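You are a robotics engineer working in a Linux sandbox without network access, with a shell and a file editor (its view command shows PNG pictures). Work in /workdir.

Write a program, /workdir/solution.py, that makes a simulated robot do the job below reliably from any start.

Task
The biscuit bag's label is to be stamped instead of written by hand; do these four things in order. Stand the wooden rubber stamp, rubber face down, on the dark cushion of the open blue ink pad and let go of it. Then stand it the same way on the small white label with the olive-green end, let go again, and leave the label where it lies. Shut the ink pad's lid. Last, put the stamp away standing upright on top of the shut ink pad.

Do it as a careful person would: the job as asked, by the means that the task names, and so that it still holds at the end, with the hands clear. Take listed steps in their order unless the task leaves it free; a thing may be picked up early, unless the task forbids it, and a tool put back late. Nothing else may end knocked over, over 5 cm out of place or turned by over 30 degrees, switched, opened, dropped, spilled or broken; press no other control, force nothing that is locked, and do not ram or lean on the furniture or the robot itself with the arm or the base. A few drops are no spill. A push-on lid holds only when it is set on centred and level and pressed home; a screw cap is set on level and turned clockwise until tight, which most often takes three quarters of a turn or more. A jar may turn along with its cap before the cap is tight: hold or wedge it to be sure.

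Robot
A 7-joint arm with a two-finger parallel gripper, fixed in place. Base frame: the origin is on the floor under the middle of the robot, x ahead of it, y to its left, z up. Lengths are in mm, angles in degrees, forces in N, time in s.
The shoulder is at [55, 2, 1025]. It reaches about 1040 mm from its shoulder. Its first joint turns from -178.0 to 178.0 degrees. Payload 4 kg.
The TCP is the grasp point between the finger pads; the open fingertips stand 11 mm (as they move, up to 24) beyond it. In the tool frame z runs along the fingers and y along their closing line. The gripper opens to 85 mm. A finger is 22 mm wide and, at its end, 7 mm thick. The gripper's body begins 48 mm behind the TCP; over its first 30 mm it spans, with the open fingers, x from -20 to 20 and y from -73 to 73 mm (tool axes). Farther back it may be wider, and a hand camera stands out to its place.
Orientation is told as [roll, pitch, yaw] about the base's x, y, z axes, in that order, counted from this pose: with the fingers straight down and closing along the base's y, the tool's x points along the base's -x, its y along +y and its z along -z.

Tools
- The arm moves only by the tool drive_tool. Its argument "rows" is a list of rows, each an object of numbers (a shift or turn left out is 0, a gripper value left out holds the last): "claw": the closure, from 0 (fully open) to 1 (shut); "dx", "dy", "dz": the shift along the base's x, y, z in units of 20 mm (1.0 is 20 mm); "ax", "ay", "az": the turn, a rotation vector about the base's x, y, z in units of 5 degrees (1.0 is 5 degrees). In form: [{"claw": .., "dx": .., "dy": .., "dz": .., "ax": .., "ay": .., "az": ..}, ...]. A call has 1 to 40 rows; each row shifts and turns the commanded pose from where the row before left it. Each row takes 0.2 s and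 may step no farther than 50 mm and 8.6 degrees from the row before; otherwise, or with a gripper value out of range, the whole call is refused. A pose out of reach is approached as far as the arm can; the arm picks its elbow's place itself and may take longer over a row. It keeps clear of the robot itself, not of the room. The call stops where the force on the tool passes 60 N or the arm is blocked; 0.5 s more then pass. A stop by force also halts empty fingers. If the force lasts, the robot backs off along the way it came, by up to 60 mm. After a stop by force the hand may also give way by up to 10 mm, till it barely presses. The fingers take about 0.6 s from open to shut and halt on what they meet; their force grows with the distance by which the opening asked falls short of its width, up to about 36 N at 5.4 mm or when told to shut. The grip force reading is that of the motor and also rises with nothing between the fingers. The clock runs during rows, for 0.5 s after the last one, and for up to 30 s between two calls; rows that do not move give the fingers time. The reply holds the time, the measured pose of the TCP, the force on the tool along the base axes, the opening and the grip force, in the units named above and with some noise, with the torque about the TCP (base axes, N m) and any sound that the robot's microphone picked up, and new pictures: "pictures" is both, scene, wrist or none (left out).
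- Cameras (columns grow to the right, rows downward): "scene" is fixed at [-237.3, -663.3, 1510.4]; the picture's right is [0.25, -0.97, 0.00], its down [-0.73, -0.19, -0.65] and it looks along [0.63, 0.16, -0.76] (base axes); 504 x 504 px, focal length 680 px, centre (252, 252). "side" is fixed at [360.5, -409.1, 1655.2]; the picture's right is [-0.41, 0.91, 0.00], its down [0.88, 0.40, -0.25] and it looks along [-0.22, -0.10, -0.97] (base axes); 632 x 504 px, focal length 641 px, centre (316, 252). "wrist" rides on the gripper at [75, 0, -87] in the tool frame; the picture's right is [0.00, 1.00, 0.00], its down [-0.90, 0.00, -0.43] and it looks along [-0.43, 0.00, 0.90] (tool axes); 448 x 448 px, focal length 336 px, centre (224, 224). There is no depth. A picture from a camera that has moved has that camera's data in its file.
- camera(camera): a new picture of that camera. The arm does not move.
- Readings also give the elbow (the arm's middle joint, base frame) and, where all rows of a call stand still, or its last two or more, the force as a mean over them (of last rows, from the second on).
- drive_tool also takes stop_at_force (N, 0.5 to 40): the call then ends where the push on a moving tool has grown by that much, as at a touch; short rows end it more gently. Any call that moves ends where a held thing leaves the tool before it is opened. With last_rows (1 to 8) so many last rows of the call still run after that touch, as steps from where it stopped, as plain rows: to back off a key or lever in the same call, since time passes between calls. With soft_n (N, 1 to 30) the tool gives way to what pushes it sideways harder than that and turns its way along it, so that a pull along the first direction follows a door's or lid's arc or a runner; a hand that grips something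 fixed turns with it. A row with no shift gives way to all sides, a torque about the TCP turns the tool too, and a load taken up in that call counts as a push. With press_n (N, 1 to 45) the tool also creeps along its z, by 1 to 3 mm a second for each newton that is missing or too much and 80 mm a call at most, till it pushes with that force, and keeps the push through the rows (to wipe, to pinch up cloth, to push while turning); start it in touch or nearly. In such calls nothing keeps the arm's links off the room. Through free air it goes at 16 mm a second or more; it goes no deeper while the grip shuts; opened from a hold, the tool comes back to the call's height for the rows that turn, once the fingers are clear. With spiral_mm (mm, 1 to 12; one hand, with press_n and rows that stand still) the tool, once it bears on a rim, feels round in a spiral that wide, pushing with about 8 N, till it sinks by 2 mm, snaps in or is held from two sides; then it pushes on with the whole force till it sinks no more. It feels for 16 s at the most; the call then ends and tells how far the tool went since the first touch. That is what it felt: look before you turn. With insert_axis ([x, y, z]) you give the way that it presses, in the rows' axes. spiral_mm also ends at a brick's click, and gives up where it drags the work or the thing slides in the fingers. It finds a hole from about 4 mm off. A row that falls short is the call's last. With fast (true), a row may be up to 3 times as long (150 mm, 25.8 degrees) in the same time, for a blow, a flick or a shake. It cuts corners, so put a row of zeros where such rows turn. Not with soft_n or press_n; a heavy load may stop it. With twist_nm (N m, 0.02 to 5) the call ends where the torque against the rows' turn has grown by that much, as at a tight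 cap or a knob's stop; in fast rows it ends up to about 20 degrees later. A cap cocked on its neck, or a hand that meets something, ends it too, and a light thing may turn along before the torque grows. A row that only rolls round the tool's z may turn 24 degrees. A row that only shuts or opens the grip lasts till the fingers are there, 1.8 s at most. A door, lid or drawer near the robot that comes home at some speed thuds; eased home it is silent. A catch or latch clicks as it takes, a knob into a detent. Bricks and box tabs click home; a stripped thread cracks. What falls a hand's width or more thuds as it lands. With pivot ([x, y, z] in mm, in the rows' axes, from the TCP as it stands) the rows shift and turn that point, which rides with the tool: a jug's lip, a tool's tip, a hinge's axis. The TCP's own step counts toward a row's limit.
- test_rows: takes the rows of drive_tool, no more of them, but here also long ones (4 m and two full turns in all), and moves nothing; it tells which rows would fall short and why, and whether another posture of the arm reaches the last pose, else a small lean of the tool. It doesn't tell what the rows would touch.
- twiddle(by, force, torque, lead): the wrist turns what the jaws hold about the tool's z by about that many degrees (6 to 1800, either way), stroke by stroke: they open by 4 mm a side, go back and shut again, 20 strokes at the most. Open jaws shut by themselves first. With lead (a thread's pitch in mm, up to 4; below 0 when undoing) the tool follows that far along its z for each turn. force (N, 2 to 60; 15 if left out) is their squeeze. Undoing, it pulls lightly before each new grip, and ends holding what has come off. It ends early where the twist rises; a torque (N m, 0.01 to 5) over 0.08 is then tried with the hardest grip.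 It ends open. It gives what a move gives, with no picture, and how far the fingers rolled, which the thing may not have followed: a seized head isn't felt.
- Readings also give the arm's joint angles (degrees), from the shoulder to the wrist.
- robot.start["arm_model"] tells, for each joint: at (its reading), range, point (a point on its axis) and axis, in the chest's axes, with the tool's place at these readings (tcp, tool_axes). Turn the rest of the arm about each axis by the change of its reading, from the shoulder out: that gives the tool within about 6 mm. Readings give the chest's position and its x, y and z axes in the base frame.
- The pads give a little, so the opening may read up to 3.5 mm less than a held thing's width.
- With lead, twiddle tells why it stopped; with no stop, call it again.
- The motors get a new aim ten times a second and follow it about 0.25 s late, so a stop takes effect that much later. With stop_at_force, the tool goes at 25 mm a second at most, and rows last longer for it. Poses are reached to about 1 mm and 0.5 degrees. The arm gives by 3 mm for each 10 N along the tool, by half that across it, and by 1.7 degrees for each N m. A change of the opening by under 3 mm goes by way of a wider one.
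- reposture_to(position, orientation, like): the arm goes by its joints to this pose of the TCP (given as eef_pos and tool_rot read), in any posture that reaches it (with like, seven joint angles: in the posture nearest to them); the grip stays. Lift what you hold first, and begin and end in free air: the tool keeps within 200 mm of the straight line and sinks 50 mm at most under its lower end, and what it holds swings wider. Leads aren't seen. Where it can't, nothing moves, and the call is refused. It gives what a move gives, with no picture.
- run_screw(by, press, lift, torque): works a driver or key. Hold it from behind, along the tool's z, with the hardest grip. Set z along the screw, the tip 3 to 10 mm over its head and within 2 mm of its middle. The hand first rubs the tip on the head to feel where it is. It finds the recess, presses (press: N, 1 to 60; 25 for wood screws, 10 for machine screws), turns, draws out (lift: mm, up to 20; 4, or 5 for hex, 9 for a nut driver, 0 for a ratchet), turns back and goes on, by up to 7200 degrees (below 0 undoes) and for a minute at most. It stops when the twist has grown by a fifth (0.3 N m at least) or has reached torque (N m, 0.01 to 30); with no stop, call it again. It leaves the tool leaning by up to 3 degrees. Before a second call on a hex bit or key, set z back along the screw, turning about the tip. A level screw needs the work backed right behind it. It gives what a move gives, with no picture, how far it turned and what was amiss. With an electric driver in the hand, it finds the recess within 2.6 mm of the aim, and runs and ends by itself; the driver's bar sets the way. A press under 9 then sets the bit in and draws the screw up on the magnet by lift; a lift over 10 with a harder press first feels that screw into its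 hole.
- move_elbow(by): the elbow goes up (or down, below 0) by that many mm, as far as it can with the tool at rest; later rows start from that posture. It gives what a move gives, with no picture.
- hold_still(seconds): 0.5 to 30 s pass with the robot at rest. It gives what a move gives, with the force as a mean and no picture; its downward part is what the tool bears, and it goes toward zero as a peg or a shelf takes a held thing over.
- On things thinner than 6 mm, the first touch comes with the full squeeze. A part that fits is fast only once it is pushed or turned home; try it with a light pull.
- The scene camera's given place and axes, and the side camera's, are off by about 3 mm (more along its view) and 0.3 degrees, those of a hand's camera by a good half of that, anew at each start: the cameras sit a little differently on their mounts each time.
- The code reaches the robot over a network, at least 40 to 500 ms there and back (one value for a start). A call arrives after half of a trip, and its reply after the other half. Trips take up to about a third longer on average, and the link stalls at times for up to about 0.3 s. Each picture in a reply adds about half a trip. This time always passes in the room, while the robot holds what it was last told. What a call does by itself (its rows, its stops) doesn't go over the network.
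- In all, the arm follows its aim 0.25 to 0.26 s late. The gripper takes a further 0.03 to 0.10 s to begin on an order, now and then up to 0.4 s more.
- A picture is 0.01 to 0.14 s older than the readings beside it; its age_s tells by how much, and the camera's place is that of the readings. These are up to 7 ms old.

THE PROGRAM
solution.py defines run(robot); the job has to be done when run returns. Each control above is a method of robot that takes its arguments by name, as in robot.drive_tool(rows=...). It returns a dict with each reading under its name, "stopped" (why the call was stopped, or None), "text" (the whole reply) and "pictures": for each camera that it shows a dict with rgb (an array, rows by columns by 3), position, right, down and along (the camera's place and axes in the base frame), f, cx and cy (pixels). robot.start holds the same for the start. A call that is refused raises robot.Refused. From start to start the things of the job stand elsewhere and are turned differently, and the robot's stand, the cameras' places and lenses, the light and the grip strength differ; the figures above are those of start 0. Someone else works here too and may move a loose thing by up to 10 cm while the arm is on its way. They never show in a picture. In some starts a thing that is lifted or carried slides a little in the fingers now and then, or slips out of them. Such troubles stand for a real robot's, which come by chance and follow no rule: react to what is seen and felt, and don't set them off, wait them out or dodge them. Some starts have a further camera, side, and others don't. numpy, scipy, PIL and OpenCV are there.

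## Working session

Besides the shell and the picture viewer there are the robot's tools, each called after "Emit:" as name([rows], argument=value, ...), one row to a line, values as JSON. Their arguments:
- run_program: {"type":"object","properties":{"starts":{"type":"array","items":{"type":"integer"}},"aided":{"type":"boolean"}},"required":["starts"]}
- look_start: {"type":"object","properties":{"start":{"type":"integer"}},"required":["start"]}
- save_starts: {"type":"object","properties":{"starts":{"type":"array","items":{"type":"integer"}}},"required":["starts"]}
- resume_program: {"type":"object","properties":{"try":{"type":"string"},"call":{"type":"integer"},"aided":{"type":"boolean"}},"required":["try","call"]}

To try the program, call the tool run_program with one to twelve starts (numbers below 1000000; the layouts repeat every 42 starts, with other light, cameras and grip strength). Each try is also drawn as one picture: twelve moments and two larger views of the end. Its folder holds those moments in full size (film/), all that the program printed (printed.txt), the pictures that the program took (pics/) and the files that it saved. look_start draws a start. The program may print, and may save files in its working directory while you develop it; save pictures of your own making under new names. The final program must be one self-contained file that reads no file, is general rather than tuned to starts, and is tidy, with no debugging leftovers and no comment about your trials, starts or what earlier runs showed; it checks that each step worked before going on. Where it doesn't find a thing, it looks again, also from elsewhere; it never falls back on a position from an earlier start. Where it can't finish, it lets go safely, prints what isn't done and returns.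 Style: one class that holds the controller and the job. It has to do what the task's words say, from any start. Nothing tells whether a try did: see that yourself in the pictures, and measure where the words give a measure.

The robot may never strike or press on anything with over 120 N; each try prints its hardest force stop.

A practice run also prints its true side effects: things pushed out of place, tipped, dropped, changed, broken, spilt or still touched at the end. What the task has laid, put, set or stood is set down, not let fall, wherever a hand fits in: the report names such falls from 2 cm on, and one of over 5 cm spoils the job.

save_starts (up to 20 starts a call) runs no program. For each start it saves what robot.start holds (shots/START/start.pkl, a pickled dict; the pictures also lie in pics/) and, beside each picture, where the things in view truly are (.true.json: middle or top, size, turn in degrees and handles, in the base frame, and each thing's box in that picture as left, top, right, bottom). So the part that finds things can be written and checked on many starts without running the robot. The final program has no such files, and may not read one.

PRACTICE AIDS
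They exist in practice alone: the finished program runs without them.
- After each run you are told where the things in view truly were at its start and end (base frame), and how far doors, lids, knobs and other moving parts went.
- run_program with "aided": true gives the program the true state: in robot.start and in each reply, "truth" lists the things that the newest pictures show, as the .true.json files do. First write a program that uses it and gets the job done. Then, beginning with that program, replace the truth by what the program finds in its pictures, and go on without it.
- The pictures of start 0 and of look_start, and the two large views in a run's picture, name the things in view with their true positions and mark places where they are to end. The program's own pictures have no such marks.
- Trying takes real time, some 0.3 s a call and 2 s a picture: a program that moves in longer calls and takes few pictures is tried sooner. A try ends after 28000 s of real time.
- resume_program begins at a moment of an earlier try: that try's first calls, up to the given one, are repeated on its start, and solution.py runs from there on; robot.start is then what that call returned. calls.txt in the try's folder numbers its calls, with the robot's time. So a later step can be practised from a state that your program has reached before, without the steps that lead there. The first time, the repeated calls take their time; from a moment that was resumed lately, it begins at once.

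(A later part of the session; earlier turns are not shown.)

```bash
cd /workdir; sed -n 1,420p dev/main.py
```

```text
"""Ink the rubber stamp, stand it on the label, shut the ink pad and put the stamp away on it.

Things are found by fitting their known shapes to colour outlines in the pictures. The same
pictures carve out the free space over the table, through which the moves are planned.
Poses are 4 x 4 matrices in the base frame; lengths are in mm and angles in degrees.
"""
import contextlib
import itertools
from types import SimpleNamespace

import cv2
import numpy as np
from scipy import ndimage, sparse
from scipy.optimize import least_squares, minimize
from scipy.sparse.csgraph import dijkstra
from scipy.spatial.transform import Rotation

UP = np.array([0.0, 0.0, 1.0])
DOWNWARD = np.diag([1.0, -1.0, -1.0, 1.0])  # fingers down, hand camera toward +x
READING_ZERO = np.diag([-1.0, 1.0, -1.0])  # tool axes at which tool_rot reads zero

KNOB = np.array([0.0, 0.0, 61.0])  # from the middle of the rubber face
KNOB_RADIUS = 15.7
RESTS = ((0, 0), (89, 0), (0, 107), (45, 0), (0, 50))  # upright, on a side, on an end, leaning
STANDING = 0.9  # the least upward part of the axis of a stamp that has not fallen over
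BLOCK = (30.8, 13.8, 18.0)  # half length, half width, height
PAD = (55.0, 35.0, 8.0)  # half length, half width, height of the tray
CUSHION = (50.0, 30.0, 14.0)
HINGE = np.array([0.0, 36.3, 8.0])
LID_LENGTH, LID_THICKNESS = 71.3, 7.5
LABEL = (23.0, 9.3)  # half length, half width
CURL = 2.0  # the label's curled end holds the stamp up by this much
OLIVE_END = -9.5  # the label is olive up to here along its length

FULL_OPENING, OPENING, GRIPPED = 85.0, 58.0, 31.0
STAND_OFF = 60.0  # the hand comes and goes this far along its fingers
HOVER = 24.0  # the stamp is carried this far above what it leaves and arrives on
CELL, MAP_HEIGHT = 5.0, 150.0
LEANS = list(itertools.product((-30, -15, 0, 12, 24, 33, 41, 48), (-24, -12, 0, 12, 24)))
DEPTHS = np.array([[7.0 if abs(side) > 20 else 1.0] for _, side in LEANS])  # to spare the neck
HEADING_STEP = 10
HEADINGS = np.arange(0, 360, HEADING_STEP)
NUDGE = 160.0  # a thing that someone has moved lies within this of where it was seen
ATTEMPTS = 8


def score_of(entry):
    return entry[0]


def wrap(angle, period=360.0):
    return (angle + period / 2) % period - period / 2


def unit(vector):
    return vector / (np.linalg.norm(vector, axis=-1, keepdims=True) + 1e-9)


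def bearing(vector):
    return np.degrees(np.arctan2(vector[..., 1], vector[..., 0]))


def shift(offset):
    pose = np.eye(4)
    pose[:3, 3] = offset
    return pose


def turn(x=0.0, y=0.0, z=0.0):
    """The turn by a rotation vector."""
    pose = np.eye(4)
    pose[:3, :3] = cv2.Rodrigues(np.radians([x, y, z]))[0]
    return pose


def turn_between(start, end):
    return Rotation.from_matrix(end[:3, :3] @ start[:3, :3].T).as_rotvec(degrees=True)


def moved(pose, points):
    """Points carried by one pose or by a stack of poses."""
    if np.ndim(points) == 1:
        return pose[..., :3, :3] @ points + pose[..., :3, 3]
    return points @ np.swapaxes(pose[..., :3, :3], -1, -2) + pose[..., None, :3, 3]


def grid(*axes):
    return np.array(list(itertools.product(*axes)), float)


def filled(corners, spacing):
    """Points on the faces of the box that spans the corners."""
    low, high = corners.min(0), corners.max(0)
    points = grid(*(np.linspace(a, b, int(np.ceil((b - a) / spacing)) + 1)
                    for a, b in zip(low, high)))
    return points[((points == low) | (points == high)).any(1)]


def ring(radius, height):
    angles = np.radians(np.arange(0, 360, 15))
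    return np.c_[radius * np.cos(angles), radius * np.sin(angles), np.full(len(angles), height)]


def disc(radius):
    return cv2.getStructuringElement(cv2.MORPH_ELLIPSE, (2 * int(round(radius)) + 1,) * 2)


def grown(mask, radius):
    return cv2.dilate(mask.astype(np.uint8), disc(radius)) > 0


class StampJob:
    """The controller and the job. A step that cannot be done raises RuntimeError."""

    def __init__(self, robot):
        self.robot = robot
        self.reading = robot.start
        self.command = self.tool_pose()
        model = robot.start["arm_model"]
        joints = np.array(model["point"])
        self.shoulder = joints[1] + robot.start["chest position"]
        self.upper_arm = np.linalg.norm(joints[3] - joints[1])
        self.forearm = np.linalg.norm(joints[5] - joints[3])
        self.hand_length = np.linalg.norm(np.array(model["tcp"]) - joints[5])
        self.views = {}  # the newest view of each camera
        self.uncarved = []  # views not yet entered in the map
        self.map = None
        self.squint = 0.0  # how far the hand camera's given place is off along the closing line
        self.table = self.command[2, 3] - 220  # a first guess, until the ink pad gives its height
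        self.table_measured = False
        self.pad = self.lid = None  # pose of the tray, angle of its lid
        self.shut = False  # the lid has been seen shut
        self.label = None
        self.stamp = None  # its pose while it is not held
        self.held = None  # its pose in the tool frame while it is held
        self.gripped = None  # and that pose as the fingers closed
        self.grasp = None  # the plan by which it was taken
        self.failures = []  # tool poses at which taking or setting down the stamp went wrong
        self.take_in(robot.start)
        eye = self.views["wrist"]
        self.eye = shift(eye.origin)  # the hand camera in the tool frame
        self.eye[:3, :3] = eye.axes.T
        self.eye = np.linalg.inv(self.command) @ self.eye
        self.attitudes = np.array([[turn(z=heading) @ turn(x=side, y=-pitch) @ DOWNWARD
                                    for pitch, side in LEANS] for heading in HEADINGS])
        mild = [abs(side) < 20 for _, side in LEANS]
        self.mild_attitudes = self.attitudes[:, mild].reshape(-1, 4, 4)

    # ------------------------------------------------------------------ shapes

    @staticmethod
    def hand_boxes(opening):
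        """Boxes round the fingers, their links, the palm, the cameras and the wrist."""
        half = opening / 2
        tip = np.sqrt(57.0 ** 2 - (half - 4.8) ** 2) - 32.8
        boxes = []
        for side in (-1, 1):
            boxes += [grid((-11, 11), (side * half, side * (half + 8)), (tip - 38, tip)),
                      grid((-15, 15), (side * half, side * (half + 18)), (tip - 55, tip - 37)),
                      grid((-20, 20), (side * half, side * (half + 33)), (-70, tip - 48)),
                      grid((-20, 20), (side * 6, side * max(half + 33, 58)), (-100, -62))]
        return boxes + [grid((-38, 38), (-42, 42), (-140, -78)),
                        grid((-60, -38), (-20, 20), (-120, -80)),
                        grid((62, 108), (-17, 17), (-122, -80)),
                        grid((38, 90), (-47, 47), (-170, -130)),
                        grid((-45, 45), (-45, 45), (-230, -140))]

    def hand_points(self, opening, spacing=16.0):
        return np.vstack([filled(box, spacing) for box in self.hand_boxes(opening)])

    @staticmethod
    def stamp_points(spacing):
        length, width, height = BLOCK
        return np.vstack([
            filled(grid((-length, length), (-width, width), (0, height)), spacing),
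            filled(grid((-8, 8), (-8, 8), (height, 45)), spacing),
            filled(grid((-14, 14), (-14, 14), (45, KNOB[2] + KNOB_RADIUS)), spacing)])

    def grounded(self, pose):
        """The stamp turned as in the pose, centred over the origin and touching level zero."""
        pose = shift(-pose[:3, 3]) @ pose
        points = moved(pose, self.stamp_points(16))
        return shift(-np.append(points[:, :2].mean(0), points[:, 2].min())) @ pose

    @staticmethod
    def stamp_parts(pose, view, with_rubber=False):
        """The convex parts that make up the stamp's wooden outline in this view."""
        length, width, top = BLOCK
        bottom, edge = 0.0 if with_rubber else 3.5, 1.5
        ends, sides = (edge - length, length - edge), (edge - width, width - edge)
        block = np.vstack([grid((-length, length), sides, (bottom + edge, top - edge)),
                           grid(ends, (-width, width), (bottom + edge, top - edge)),
                           grid(ends, sides, (bottom, top))])
        waist = ring(6.6, 34.5)
        centre = moved(pose, KNOB)
        sight = view.origin - centre
        across = unit(np.cross(sight, view.axes[0]))
        radius = KNOB_RADIUS / np.sqrt(1 - min(KNOB_RADIUS ** 2 / (sight @ sight), 0.5))
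        rim = centre + ring(radius, 0)[:, :2] @ [across, np.cross(unit(sight), across)]
        return [moved(pose, block), moved(pose, np.vstack([ring(8.5, top), waist])),
                np.vstack([moved(pose, waist), rim])]

    @staticmethod
    def pad_boxes(pose, lid):
        """The tray, the cushion and the lid, each as a pose and a box."""
        tray, cushion = (grid((-x, x), (-y, y), (0, z)) for x, y, z in (PAD, CUSHION))
        cover = grid((-PAD[0], PAD[0]), (-LID_LENGTH, PAD[1] - HINGE[1]), (0, LID_THICKNESS))
        return [(pose, tray), (pose, cushion), (pose @ shift(HINGE) @ turn(x=-lid), cover)]

    def pad_parts(self, pose, lid):
        return [moved(place, box) for place, box in self.pad_boxes(pose, lid)]

    # ---------------------------------------------------------------- pictures

    def take_in(self, reply):
        if "eef_pos" in reply:
            self.reading = reply
        for name, picture in (reply.get("pictures") or {}).items():
            self.views[name] = self.make_view(name, picture)
            self.uncarved.append(self.views[name])

    def make_view(self, name, picture):
        """A picture as colour measures that depend little on the light, with its camera."""
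        rgb = cv2.GaussianBlur(picture["rgb"].astype(np.float32), (0, 0), 0.7) + 5
        value = rgb.mean(2)
        bright = value >= np.median(value)
        red, blue = (np.log(rgb[..., channel] / rgb[..., 1]) for channel in (0, 2))
        red, blue = red - np.median(red[bright]), blue - np.median(blue[bright])
        view = SimpleNamespace(
            name=name, shape=value.shape, origin=np.array(picture["position"], float),
            axes=np.array([picture["right"], picture["down"], picture["along"]], float),
            f=picture["f"], centre=np.array([picture["cx"], picture["cy"]]) - 0.5,
            value=value / np.percentile(value, 75), red=red, yellow=red / 2 - blue,
            hue=red / 2 + blue,
            wood=np.minimum(np.minimum(red - blue, 4 * red), -2.4 * blue - 1.2 * red + 0.2) - 0.3,
            blue=np.minimum(blue - red, 1.5 * blue) - 0.22)
        if name == "wrist":
            view.origin -= self.squint * self.tool_pose()[:3, 1]
        view.warmth = rgb[..., 1] * (np.exp(red) - np.exp(blue))  # mixes evenly across an edge
        view.robot = self.robot_mask(view)
        view.cushion = (view.blue > 0) & (-red < 0.27 * blue)
        view.dark = (view.value < 0.3) & (view.blue < 0) & (view.wood < 0)
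        return view

    def robot_mask(self, view):
        """Where the robot's own body stands in the view."""
        tool = self.tool_pose()
        parts = [moved(tool, box) for box in self.hand_boxes(max(self.reading["width"], 0.0))]
        if view.name == "wrist":
            return grown(self.silhouette(view, parts[:9]), 5)
        joints = [self.shoulder - 280 * UP, self.shoulder, np.array(self.reading["elbow"]),
                  moved(tool, -self.hand_length * UP), moved(tool, -170 * UP)]
        ball = 68 * unit(grid(*[(-1, 0, 1)] * 3))
        parts += [np.vstack([a + ball, b + ball]) for a, b in zip(joints, joints[1:])]
        return grown(self.silhouette(view, parts), 4)

    @staticmethod
    def project(view, points):
        local = (points - view.origin) @ view.axes.T
        return view.centre + view.f * local[..., :2] / np.maximum(local[..., 2:], 1.0)

    @staticmethod
    def sight_line(view, pixel):
        """The way through a pixel, scaled to a unit step in depth."""
        return np.append((pixel - view.centre) / view.f, 1.0) @ view.axes

    def on_level(self, view, pixel, height):
        """Where the pixel's line of sight meets a level, if that is near the robot."""
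        way = self.sight_line(view, pixel)
        if way[2] > -0.1 or view.origin[2] < height + 20:
            return None
        point = view.origin + way * (height - view.origin[2]) / way[2]
        return point if np.linalg.norm(point - self.shoulder) < 1200 else None

    @staticmethod
    def scale(view, point):
        """Pixels to the mm at a point."""
        return view.f / max((point - view.origin) @ view.axes[2], 20.0)

    def silhouette(self, view, parts):
        mask = np.zeros(view.shape, np.uint8)
        for part in parts:
            corners = np.clip(self.project(view, part), -8000, 8000)
            cv2.fillConvexPoly(mask, cv2.convexHull(np.round(corners).astype(np.int32)), 1)
        return mask > 0

    def distance_outside(self, view, parts, pixels):
        """How far pixels lie outside the outline of the convex parts."""
        distances = []
        for part in parts:
            corners = self.project(view, part)
            hull = corners[cv2.convexHull(corners.astype(np.float32), returnPoints=False)[:, 0]]
            normals = unit(np.diff(hull, axis=0, append=hull[:1]))[:, ::-1] * [1, -1]
            distances.append((pixels @ normals.T - (normals * hull).sum(1)).max(1))
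        return np.min(distances, 0)

    @staticmethod
    def patches(view, measure, least):
        """The patches of a colour as masks, the largest first."""
        mask = (measure > 0) & ~(view.robot & (view.value < 0.12))
        mask = cv2.morphologyEx(mask.astype(np.uint8), cv2.MORPH_OPEN, np.ones((2, 2))) > 0
        labels, count = ndimage.label(grown(mask, 4 if view.name == "wrist" else 1))
        sizes = np.bincount(labels[mask], minlength=count + 1)
        return [(labels == i) & (measure > 0) for i in np.argsort(-sizes)[:6] if sizes[i] >= least]

    @staticmethod
    def trace(view, measure, contrast, mask, covered):
        """A patch with the free, sharp stretches of its outline, or None if too little shows.
        The outline is drawn to where the contrast falls most steeply."""
        field = np.where(grown(mask, 1), measure, -0.2).astype(np.float32)
        fine = cv2.resize(field, None, fx=3, fy=3, interpolation=cv2.INTER_LINEAR) > 0
        fine = cv2.morphologyEx(fine.astype(np.uint8), cv2.MORPH_CLOSE, disc(4))
        contours, _ = cv2.findContours(fine, cv2.RETR_EXTERNAL, cv2.CHAIN_APPROX_NONE)
        if not contours:
            return None
        pixels = (np.vstack(contours)[:, 0] - 1) / 3
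        along = np.vstack([np.roll(line, 6, 0) - np.roll(line, -6, 0) for line in contours])[:, 0]
        outward, reach = unit(along[:, ::-1] * [1, -1]), np.arange(-3.5, 3.6, 0.5)
        across = pixels + reach[:, None, None] * outward
        profile = ndimage.map_coordinates(contrast, across.T[::-1], order=1, mode="nearest")
        fall = np.maximum(-np.gradient(profile, axis=1), 0.01)
        pixels = pixels + np.average(0 * fall + reach, 1, fall ** 3)[:, None] * outward
        unsure = grown(covered, 2)
        unsure[:2] = unsure[-2:] = unsure[:, :2] = unsure[:, -2:] = True
        free = ~ndimage.map_coordinates(unsure, pixels.T[::-1], order=0, mode="nearest")
        pixels = pixels[free & (fall.max(1) > 0.3 * np.percentile(fall.max(1), 75))]
        if len(pixels) < 45:
            return None
        solid = cv2.drawContours(np.zeros_like(fine), contours, -1, 1, cv2.FILLED)[1::3, 1::3] > 0
        core = solid & (measure >= 0.5 * np.percentile(measure[mask], 70))  # not a tinted shadow
        return SimpleNamespace(view=view, mask=solid, core=core, clear=~covered, cushion=None,
                               rubber=None, pixels=pixels[::max(2, len(pixels) // 250)],
                               middles=[np.argwhere(part).mean(0)[::-1] for part in (core, solid)])

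    def overlap(self, patch, parts):
        """From 0 to 1, how well a shape and a patch agree where nothing covers them."""
        shape = self.silhouette(patch.view, parts) & patch.clear
        core = patch.core & patch.clear
        agreed = np.count_nonzero(shape & patch.mask)
        if patch.cushion is not None:
            _, cushion, lid = parts
            expected = self.silhouette(patch.view, [cushion[1::2]])
            if (patch.view.origin - lid[0]) @ (lid[1] - lid[0]) > 0:  # the lid's outside shows
                expected &= ~self.silhouette(patch.view, [lid])
            agreed -= 0.4 * np.count_nonzero(expected & ~patch.cushion & core)
            agreed -= 0.1 * np.count_nonzero(~expected & patch.cushion & core)
        if patch.rubber is not None:
            block = self.silhouette(patch.view, parts[:1])
            agreed -= np.count_nonzero(patch.rubber & shape & ~block)
        return agreed / max(np.count_nonzero(shape | core), 1)

    def shown(self, patch, parts):
        """The share of a shape that lies in the picture with nothing in front of it."""
        points = np.vstack([(part[:, None] + part[None]).reshape(-1, 3)[::5] / 2 for part in parts])
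        column, row = np.round(self.project(patch.view, points)).T
        return ndimage.map_coordinates(patch.clear.astype(np.uint8), [row, column], order=0).mean()

    def fit(self, patch, parts_of, guess, spread):
        """Fit a shape's numbers to a patch. Stray outline counts little, least inside it."""
        guess, spread = np.array(guess, float), np.array(spread, float)

        def misfit(numbers, give):
            outside = self.distance_outside(patch.view, parts_of(numbers), patch.pixels) / give
            inward = -np.sqrt(np.log1p(outside ** 2))
            outward = 1.5 * np.sqrt(np.log1p(outside ** 2 / 2.25))
            return np.r_[give * np.where(outside < 0, inward, outward),
                         3 * (numbers - guess) / spread]

        numbers = guess
        for give in (6.0, 1.0):
            numbers = numbers + least_squares(
                lambda step: misfit(numbers + step - 10, give), np.full(len(guess), 10.0),
                diff_step=1e-3, max_nfev=15, ftol=1e-3).x - 10
        return self.overlap(patch, parts_of(numbers)), numbers

    def best_fit(self, patch, parts_of, guesses, spread, keep):
        """Centre each guess, whose first two numbers are x and y, and fit the likeliest ones."""
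        def centred(guess, middle):
            parts = parts_of(guess)
            shape = self.silhouette(patch.view, parts) & patch.clear
            moments = cv2.moments(shape.astype(np.uint8))
            own = np.array([moments["m10"], moments["m01"]]) / max(moments["m00"], 1)
            level = np.vstack(parts)[:, 2].mean()
            start, end = (self.on_level(patch.view, pixel, level) for pixel in (own, middle))
            if not shape.any() or start is None or end is None:
                return 0.0, guess
            guess = np.r_[guess[:2] + (end - start)[:2], guess[2:]]
            return self.overlap(patch, parts_of(guess)), guess

        middles = patch.middles[:1 if np.linalg.norm(np.subtract(*patch.middles)) < 3 else 2]
        ranked = sorted((max((centred(np.array(guess, float), middle) for middle in middles),
                             key=score_of) for guess in guesses), key=score_of, reverse=True)
        fits = [self.fit(patch, parts_of, guess, spread)
                for score, guess in ranked[:keep] if score > 0.35]
        best = max(fits, key=score_of, default=(0.0, None))
        if 0.65 < best[0] < 0.94:
            best = max(best, self.fit(patch, parts_of, best[1], spread), key=score_of)
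        return best

    # ---------------------------------------------------------- finding things

    def pad_cover(self, view):
        """What may hide the pad's outline: the robot, the stamp and dark things."""
        cover = view.robot | grown(view.wood > 0, 3)
        stamp = self.stamp if self.held is None else self.tool_pose() @ self.held
        if stamp is not None:
            cover |= grown(self.silhouette(view, self.stamp_parts(stamp, view)), 5)
        solid = cv2.morphologyEx(view.dark.astype(np.uint8), cv2.MORPH_OPEN, disc(4))
        return cover | (solid > 0)

    def spot_pad(self, view):
        """Each ink pad that the view may show. Where it still lies as known, only that one."""
        def parts_of(numbers):
            x, y, z, yaw, lid = numbers
            return self.pad_parts(shift((x, y, z)) @ turn(z=yaw), max(lid, -2))

        def patch_of(mask):
            patch = self.trace(view, view.blue, -view.warmth, mask, cover)
            if patch is not None:
                patch.cushion = view.cushion
```

```bash
cd /workdir; sed -n 420,800p dev/main.py
```

```text
                patch.cushion = view.cushion
            return patch

        def sighting(patch, score, numbers):
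            return SimpleNamespace(score=score, shown=self.shown(patch, parts_of(numbers)),
                                   pose=shift(numbers[:3]) @ turn(z=numbers[3]),
                                   lid=max(numbers[4], 0.0))

        found, cover, masks = [], self.pad_cover(view), self.patches(view, view.blue, 120)
        spread = (200, 200, 0.05 if self.table_measured else 50, 90,
                  3 if self.lid is None else 0.05 if self.shut else 20)
        lids, yaws = (115,) if self.lid is None else (0, 50, 85, 115), np.arange(0, 360, 15)
        if self.shut:  # it looks the same when turned half round
            lids, yaws = (0,), bearing(self.pad[:3, 0]) + np.arange(-75, 90, 15)
        if self.pad is not None:
            known = (*self.pad[:2, 3], self.table, bearing(self.pad[:3, 0]), self.lid)
            outline = self.silhouette(view, parts_of(known))
            pieces = [mask for mask in masks if outline[mask].mean() > 0.2]
            patch = patch_of(np.any(pieces, 0)) if pieces else None
            if patch is not None:
                found.append(sighting(patch, *self.fit(patch, parts_of, known, spread)))
                if found[0].score > 0.88:
                    return found
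        for patch in filter(None, map(patch_of, masks[:3])):
            place = self.on_level(view, patch.middles[0], self.table + 20)
            if place is None or np.count_nonzero(patch.mask) < 1500 * self.scale(view, place) ** 2:
                continue
            guesses = [(*place[:2], self.table, yaw, lid) for yaw in yaws for lid in lids]
            score, numbers = self.best_fit(patch, parts_of, guesses, spread, 4)
            if numbers is not None:
                found.append(sighting(patch, score, numbers))
                if self.pad is not None:  # a change has to show plainly
                    found[-1].score -= 0.02 + 0.3 * max(0.7 - found[-1].shown, 0)
        return [entry for entry in found if entry.score > 0.65]

    def level_under(self, point):
        """The height of what a thing rests on at this place."""
        if self.pad is not None:
            x, y, _ = np.abs(moved(np.linalg.inv(self.pad), point))
            if x < PAD[0] and y < PAD[1]:
                return self.table + (CUSHION[2] if self.lid > 45 else HINGE[2] + LID_THICKNESS)
        return self.table

    def stamp_patch(self, view, mask, fallen=False):
        """The patch of a stamp's wood. A fallen one shows its rubber and its sticker too."""
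        solid = cv2.morphologyEx(view.dark.astype(np.uint8), cv2.MORPH_OPEN, disc(6)) > 0
        cover = view.robot if view.name == "wrist" else (view.robot | solid) & ~grown(mask, 2)
        if not fallen or self.pad is None:
            return self.trace(view, view.wood, view.warmth, mask, cover)
        size = np.sqrt(np.count_nonzero(mask))
        pad = grown(self.silhouette(view, self.pad_parts(self.pad, self.lid)), 5)
        rubber = ((view.red > 0.4) & (view.wood < 0)) | ((view.blue > 0) & ~pad)
        beside = (ndimage.distance_transform_edt(~mask) < 1.5 * size) & ~cover
        whole = mask | ndimage.binary_opening((rubber | (view.wood > 0)) & beside, np.ones((2, 2)))
        whole = cv2.morphologyEx(whole.astype(np.uint8), cv2.MORPH_CLOSE, disc(0.2 * size))
        pieces = ndimage.label(whole)[0]
        whole = np.isin(pieces, pieces[mask]) & (whole > 0)
        patch = self.trace(view, 0.4 * whole - 0.2, np.abs(view.warmth), whole, cover)
        if patch is not None:
            patch.rubber = rubber & whole
        return patch

    def stamp_shape(self, patch, pose):
        return self.stamp_parts(pose, patch.view, patch.rubber is not None)

    def patch_near(self, view, pose, fallen=False):
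        """The wood that shows where the stamp is expected."""
        near = grown(self.silhouette(view, self.stamp_parts(pose, view)), 6)
        masks = [mask for mask in self.patches(view, view.wood, 150) if (mask & near).any()]
        return self.stamp_patch(view, np.any(masks, 0), fallen) if masks else None

    def spot_stamp(self, view):
        """Each stamp that the view may show, standing or fallen over, with a score."""
        def sighting(patch, score, pose):
            if self.label is not None and np.linalg.norm((pose - self.label)[:2, 3]) < LABEL[0]:
                pose = shift(CURL * UP) @ pose
            if view.name == "wrist" and score > 0.5:  # it may lean a little, or rest on something
                score, pose = self.fit_loose(patch, pose, (15, 15, 0.3), (2, 2, 10))
                if score < 0.88:
                    loose = self.fit_loose(patch, pose, (15, 15, 15), (25, 25, 25))
                    height = moved(loose[1], self.stamp_points(16))[:, 2].min() - self.table
                    if loose[0] > score + 0.05 and -8 < height < 24:
                        score, pose = loose
            return SimpleNamespace(score=score, pose=pose,
                                   shown=self.shown(patch, self.stamp_shape(patch, pose)))

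        found = []
        for mask in self.patches(view, view.wood, 60):
            fits = self.resting_fits(view, mask)
            if fits:
                score, pose, patch = max(fits, key=score_of)
                found.append(sighting(patch, score, pose))
        fallen = self.stamp is not None and self.stamp[2, 2] < STANDING
        if fallen and view.name == "wrist" and all(entry.score < 0.88 for entry in found):
            patch = self.patch_near(view, self.stamp, fallen)  # this works in a grazing view too
            found += [sighting(patch, 1.0, self.stamp)] if patch else []
        return [entry for entry in found if entry.score > (0.75 if view.name == "wrist" else 0.6)]

    def resting_fits(self, view, mask):
        """How well the stamp fits a patch of wood in each of the ways that it can rest."""
        patch = self.stamp_patch(view, mask)
        place = patch and self.on_level(view, patch.middles[0], self.table + 30)
        if place is None:
            return []
        area = np.count_nonzero(mask) / self.scale(view, place) ** 2
        hue = np.median(view.red[mask] / (view.yellow - view.red / 2)[mask])
        if not (500 < area < 5000 and 0.5 < hue < 1.0):  # biscuits are yellower
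            return []
        rests = [self.grounded(turn(x, y)) for x, y in RESTS]
        fits, levels = [], {self.level_under(point) for point in place + ring(35, 0)}
        for rest, level in itertools.product(rests, levels):
            def pose_of(numbers):
                return shift((*numbers[:2], level)) @ turn(z=numbers[2]) @ rest

            standing, leaning = rest[2, 2] > STANDING, 0.5 < rest[2, 2] < STANDING
            if not standing:
                if any(fit[0] > (0.88 if leaning else 0.93) for fit in fits):
                    break
                patch = self.stamp_patch(view, mask, fallen=True) or patch
            guesses = [(*place[:2], yaw) for yaw in range(0, 180 if standing else 360, 20)]
            score, numbers = self.best_fit(
                patch, lambda n: self.stamp_shape(patch, pose_of(n)), guesses, (99, 99, 99), 2)
            if numbers is not None:
                afloat = self.level_under(np.append(numbers[:2], level)) != level
                score += 0.02 * standing - 0.03 * leaning - 0.1 * afloat
                fits.append((score, pose_of(numbers), patch))
        return fits

    def fit_loose(self, patch, pose, slide, swing):
        """Fit the stamp with its knob free to shift and its body free to turn about the knob."""
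        centre = moved(pose, KNOB)

        def pose_of(numbers):
            return shift(centre + numbers[:3]) @ turn(*numbers[3:]) @ shift(-centre) @ pose

        score, numbers = self.fit(patch, lambda n: self.stamp_shape(patch, pose_of(n)),
                                  np.zeros(6), slide + swing)
        return score, pose_of(numbers)

    def see_held(self, play=0.25):
        """Measure in the newest hand picture how far the stamp has swung about its knob or slid
        down in the fingers. Otherwise the knob shifts by no more than about the play."""
        view, tool = self.views["wrist"], self.tool_pose()
        patch = self.patch_near(view, tool @ self.held, self.grasp.fallen)
        if patch is None:
            return
        pose = tool @ self.gripped
        centre = moved(pose, KNOB)
        score, best = self.fit_loose(patch, pose, (play, play, play), (3, 3, 3))
        guesses = [tool @ self.held, *(shift(-drop * UP) @ pose for drop in (8, 16, 26))]
        guesses += [shift(centre) @ turn(*(axis * angle)) @ shift(-centre) @ pose
                    for angle in (-25, 25, -55, 55) for axis in (tool[:3, 1], pose[:3, 2])]
        for guess in guesses:
            if score < 0.92:
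                other = self.fit_loose(patch, guess, (play, play, 3), (12, 12, 12))
                risen = moved(other[1], KNOB)[2] > centre[2] + 3
                if other[0] > max(score + 0.03, 0.85) and not risen:
                    score, best = other
        if score > 0.7:
            self.held = np.linalg.inv(tool) @ best

    def spot_label(self, view):
        """Each label that the view may show, matched as a pattern of yellowness on the table."""
        spots = grid(np.arange(-31, 32, 1.5), np.arange(-17, 18, 1.5), [0])
        cover = view.robot | grown(view.dark | (view.blue > 0) | (view.wood > -0.1), 2)
        if self.held is not None:
            parts = self.stamp_parts(self.tool_pose() @ self.held, view)
            cover |= grown(self.silhouette(view, parts), 5)
        clear = (~cover).astype(np.float32)
        middle = self.on_level(view, view.centre, self.table)
        size = self.scale(view, middle) if middle is not None else 1.0

        def smooth(width):
            return (cv2.GaussianBlur(view.yellow * clear, (0, 0), width)
                    / (cv2.GaussianBlur(clear, (0, 0), width) + 0.05))

        response = (smooth(2.5 * size) - smooth(16 * size)) * clear
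        peaks = np.argwhere((response == ndimage.maximum_filter(response, int(24 * size) + 1))
                            & (response > 0.035))
        places = [self.on_level(view, peak[::-1], self.table)
                  for peak in sorted(peaks, key=lambda peak: -response[tuple(peak)])]
        found = []
        for place in [place for place in places if place is not None][:10]:
            blur = max(0.8, 0.9 / self.scale(view, place))

            def band(along, low, high):
                return (np.tanh((along - low) / blur) - np.tanh((along - high) / blur)) / 2

            pattern = band(spots[:, 1], -LABEL[1], LABEL[1]) * (
                0.09 * band(spots[:, 0], -LABEL[0], LABEL[0])
                + 0.14 * band(spots[:, 0], -LABEL[0], OLIVE_END))

            def pose_of(numbers):
                return shift((*numbers[:2], self.table)) @ turn(z=numbers[2])

            def match(numbers):
                at = self.project(view, moved(pose_of(numbers), spots))[:, ::-1].T
                weight = ndimage.map_coordinates(clear, at, order=1) + 1e-6
                seen = ndimage.map_coordinates(view.yellow, at, order=1)
                shown = np.average(weight, weights=pattern > 0.04)
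                (own, both), (_, other) = np.cov(pattern, seen, aweights=weight) + 1e-9
                gain = both / own
                return (both / np.sqrt(own * other) - max(0.7 - shown, 0)
                        - max(0.6 - gain, 0) - max(gain - 1.6, 0))

            from_olive = np.array([(LABEL[0] - OLIVE_END) / 2, 0, 0])
            guess = max((np.append((place + moved(turn(z=yaw), from_olive))[:2], yaw)
                         for yaw in range(0, 360, 15)), key=match)
            if match(guess) > 0.35:
                best = minimize(lambda numbers: -match(numbers), guess, method="Nelder-Mead",
                                options={"initial_simplex": guess + 3 * np.eye(4, 3),
                                         "xatol": 0.1, "fatol": 1e-3})
                if -best.fun > 0.85:
                    found.append(SimpleNamespace(score=-best.fun, shown=1.0, pose=pose_of(best.x)))
        return found

    def spot(self, thing, cameras):
        """What the newest pictures of these cameras may show of a thing, the likeliest first."""
        spotter = {"pad": self.spot_pad, "stamp": self.spot_stamp, "label": self.spot_label}[thing]
        found = [sighting for name in cameras if name in self.views
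                 for sighting in spotter(self.views[name])]
        known = getattr(self, thing)
        for entry in found:
            entry.strayed = 0.0 if known is None else np.linalg.norm((entry.pose - known)[:2, 3])
        return sorted(found, key=lambda entry: max(0.7 - entry.shown, 0) - entry.score
                      + 0.1 * (entry.strayed > NUDGE))

    def see(self, thing, shown=0.35):
        """Take a thing's pose from the newest hand picture, if that shows it well."""
        least = 0.9 if thing == "label" else 0.8 if self.table_measured else 0.92
        for sighting in self.spot(thing, ["wrist"]):
            near = np.linalg.norm(sighting.pose[:3, 3] - self.views["wrist"].origin) < 480
            if near and sighting.shown >= shown and sighting.score > least:
                self.adopt(thing, sighting)
                return True
        return False

    def adopt(self, thing, sighting):
        setattr(self, thing, sighting.pose)
        if thing == "pad":
            self.lid = sighting.lid
            self.table, self.table_measured = sighting.pose[2, 3], True

    def has_moved(self, thing):
        """Ask the fixed cameras. If they show the thing elsewhere, that becomes its pose."""
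        sightings = [entry for entry in self.spot(thing, self.fixed_pictures())
                     if entry.score > 0.8 and entry.shown > 0.5 and entry.strayed < NUDGE]
        if not sightings or any(entry.strayed < 20 for entry in sightings):
            return False
        self.adopt(thing, sightings[0])
        return True

    def fixed_pictures(self):
        names = [name for name in self.views if name != "wrist"]
        for name in names:
            self.take_in(self.robot.camera(camera=name))
        return names

    def search_points(self, thing):
        """Places to look at, in rings round where the thing or the work was last seen."""
        known = [pose for pose in (getattr(self, thing), self.stamp, self.pad) if pose is not None]
        scene = self.views["scene"]
        middle = known[0][:3, 3] if known else self.on_level(scene, scene.centre, self.table)
        middle = np.append((self.command[:3, 3] if middle is None else middle)[:2], self.table)
        points = [middle] + [moved(shift(middle) @ turn(z=angle), np.array([radius, 0.0, 0.0]))
                             for radius, step in ((150, 90), (360, 45))
                             for angle in range(0, 360, step)]
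        return [p for p in points if 330 < np.linalg.norm((p - self.shoulder)[:2]) < 950]

    def find(self, thing, fresh=False):
        """Find a thing in any picture, else search for it, and measure it from close by."""
        points, visited = self.search_points(thing), []
        if fresh:
            self.fixed_pictures()
        for _ in range(len(points) + 6):
            leads = [sighting.pose for sighting in self.spot(thing, list(self.views))
                     if all(np.linalg.norm(sighting.pose[:2, 3] - p[:2]) > 40 for p in visited)]
            if leads:
                visited.append(leads[0][:3, 3])
                if not self.table_measured:
                    self.table = np.clip(leads[0][2, 3], self.table - 60, self.table + 60)
                self.look_at(leads[0][:3, 3], 330 if self.map is None else 280)
            elif points:
                self.look_at(points.pop(0), 400)
            else:
                break
            if self.see(thing, shown=0.85 if getattr(self, thing) is None else 0.5):
                return
            self.fixed_pictures()
        raise RuntimeError(f"the {thing} was not found")

    def look_at(self, point, distance, slant=(0.0, 0.0)):
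        """Point the hand camera at a place, from as nearly the given slant as is easy."""
        poses = self.mild_attitudes.copy()
        aim = moved(self.eye, distance * unit(np.array([0.0, -0.1, 1.0])))
        poses[:, :3, 3] = point - poses[:, :3, :3] @ aim
        sights = unit(point - moved(poses, self.eye[:3, 3]))
        body = self.hand_points(FULL_OPENING)
        floor = self.table + (MAP_HEIGHT + 35 if self.table_measured else 200)
        if self.map is None:
            poses[:, :3, 3] -= sights * (np.maximum(floor - poses[:, 2, 3], 0)
                                         / -sights[:, 2])[:, None]
        cost = (self.strain(poses) + self.crowding(poses, body, 40) + self.effort(poses)
                + (np.linalg.norm(sights[:, :2] - slant, axis=1) / 0.25) ** 2
                + 12 * poses[:, 2, 1] ** 2)
        if np.isfinite(cost.min()) and self.travel(poses[cost.argmin()], FULL_OPENING):
            return
        self.take_in(self.robot.camera(camera="wrist"))

    # -------------------------------------------------------------- free space

    def open_map(self):
        places = np.array([moved(self.pad, HINGE / 2), self.stamp[:3, 3], self.label[:3, 3]])
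        low = np.append(places.min(0)[:2] - 330, self.table + 2 * CELL)
        high = np.append(places.max(0)[:2] + 330, self.table + MAP_HEIGHT)
        shape = np.ceil((high - low) / CELL).astype(int)
        self.map = SimpleNamespace(low=low, shape=shape, distance=None, free=np.zeros(shape, bool),
                                   suspect=np.zeros(shape, bool), viewed=np.zeros(shape, bool))
        self.map.inland = self.chart_table(places)

    def chart_table(self, places):
        """For each column of the map, how far it lies within the bare table top. That is told
        from the floor and from flat clutter by the hue round the pad, the stamp and the label."""
        size = self.map.shape[:2]
        spots = self.map.low + CELL * grid(range(size[0]), range(size[1]), [-2])
        apart = np.linalg.norm(spots[:, None] - places, axis=-1)
        near, votes = apart.min(1) < 90, np.zeros(len(spots))
        for view in self.uncarved:
            at = self.project(view, spots).T[::-1]
            plain = ndimage.map_coordinates(self.clutter_masks(view)[1], at, order=0)
            hue = ndimage.map_coordinates(cv2.GaussianBlur(view.hue, (0, 0), 2), at, order=0)
            if np.count_nonzero(plain & near) > 200:
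                votes += plain * np.sign(hue - np.median(hue[plain & near]) + 0.06)
        bare = ((votes > 0) | (apart < (85, 42, 35)).any(1)).reshape(size)
        bare = ndimage.binary_closing(ndimage.binary_opening(bare), iterations=2)
        return CELL * (ndimage.distance_transform_edt(bare) - ndimage.distance_transform_edt(~bare))

    def edge_cost(self, points):
        """A cost for bringing the stamp near the end of the bare table or past it."""
        cells = ((points - self.map.low)[..., :2] / CELL).T
        inland = ndimage.map_coordinates(self.map.inland, cells, order=1, mode="nearest")
        return np.minimum((np.maximum(75 - inland, 0) / 22) ** 2, 25)

    @staticmethod
    def fall_cost(heights):
        """A cost for carrying the stamp so high that it would topple if it slipped."""
        return np.maximum(heights - HOVER, 0) / 20 + np.clip((heights - 38) / 8, 0, 3) ** 2

    def clutter_masks(self, view):
        """The pixels that show dark, red or thin blue clutter, and those that show none."""
        middle = self.on_level(view, view.centre, self.table + 40)
        size = self.scale(view, middle) if middle is not None else 0.7
        slack = 5  # for the error in the camera's given place
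        if view.name == "wrist":
            size, slack = view.f / max(view.origin[2] - self.table - 40, 60), 3
        blue = cv2.morphologyEx((view.blue > 0).astype(np.uint8), cv2.MORPH_CLOSE, disc(2 * size))
        pad = cv2.morphologyEx(blue, cv2.MORPH_OPEN, disc(13 * size))
        known = grown(pad, 9 * size) | grown((view.wood > 0) & (view.red < 0.45), 6 * size)
        odd = ((view.dark | (view.blue > 0) | (view.red > 0.45)) & ~known & ~view.robot)
        odd = cv2.morphologyEx(odd.astype(np.uint8), cv2.MORPH_CLOSE, disc(5 * size))
        for contour in cv2.findContours(odd, cv2.RETR_EXTERNAL, cv2.CHAIN_APPROX_SIMPLE)[0]:
            if max(cv2.boundingRect(contour)[2:]) < 220 * size:
                cv2.fillConvexPoly(odd, cv2.convexHull(contour), 1)
        odd = grown(odd, slack)
        regions = ndimage.label(~odd & ~known & ~view.robot)[0]
        wide = np.bincount(regions.ravel()) > 0.07 * regions.size  # not a gap in a mesh
        return odd & ~view.robot, wide[regions] & (regions > 0)

    def update_map(self):
        """Carve out what the new pictures see through. What is left and stands on the table
        is clutter; so is all that no camera has had in view."""
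        room = self.map
        for view in self.uncarved:
            cells = np.argwhere(~room.free)
            column, row = np.round(self.project(view, room.low + CELL * cells)).astype(int).T
            inside = (row >= 0) & (row < view.shape[0]) & (column >= 0) & (column < view.shape[1])
            at, cells = (row[inside], column[inside]), tuple(cells[inside].T)
            odd, plain = self.clutter_masks(view)
            room.free[cells] = plain[at]
            room.suspect[cells] |= odd[at]
            room.viewed[cells] |= ~view.robot[at]
```

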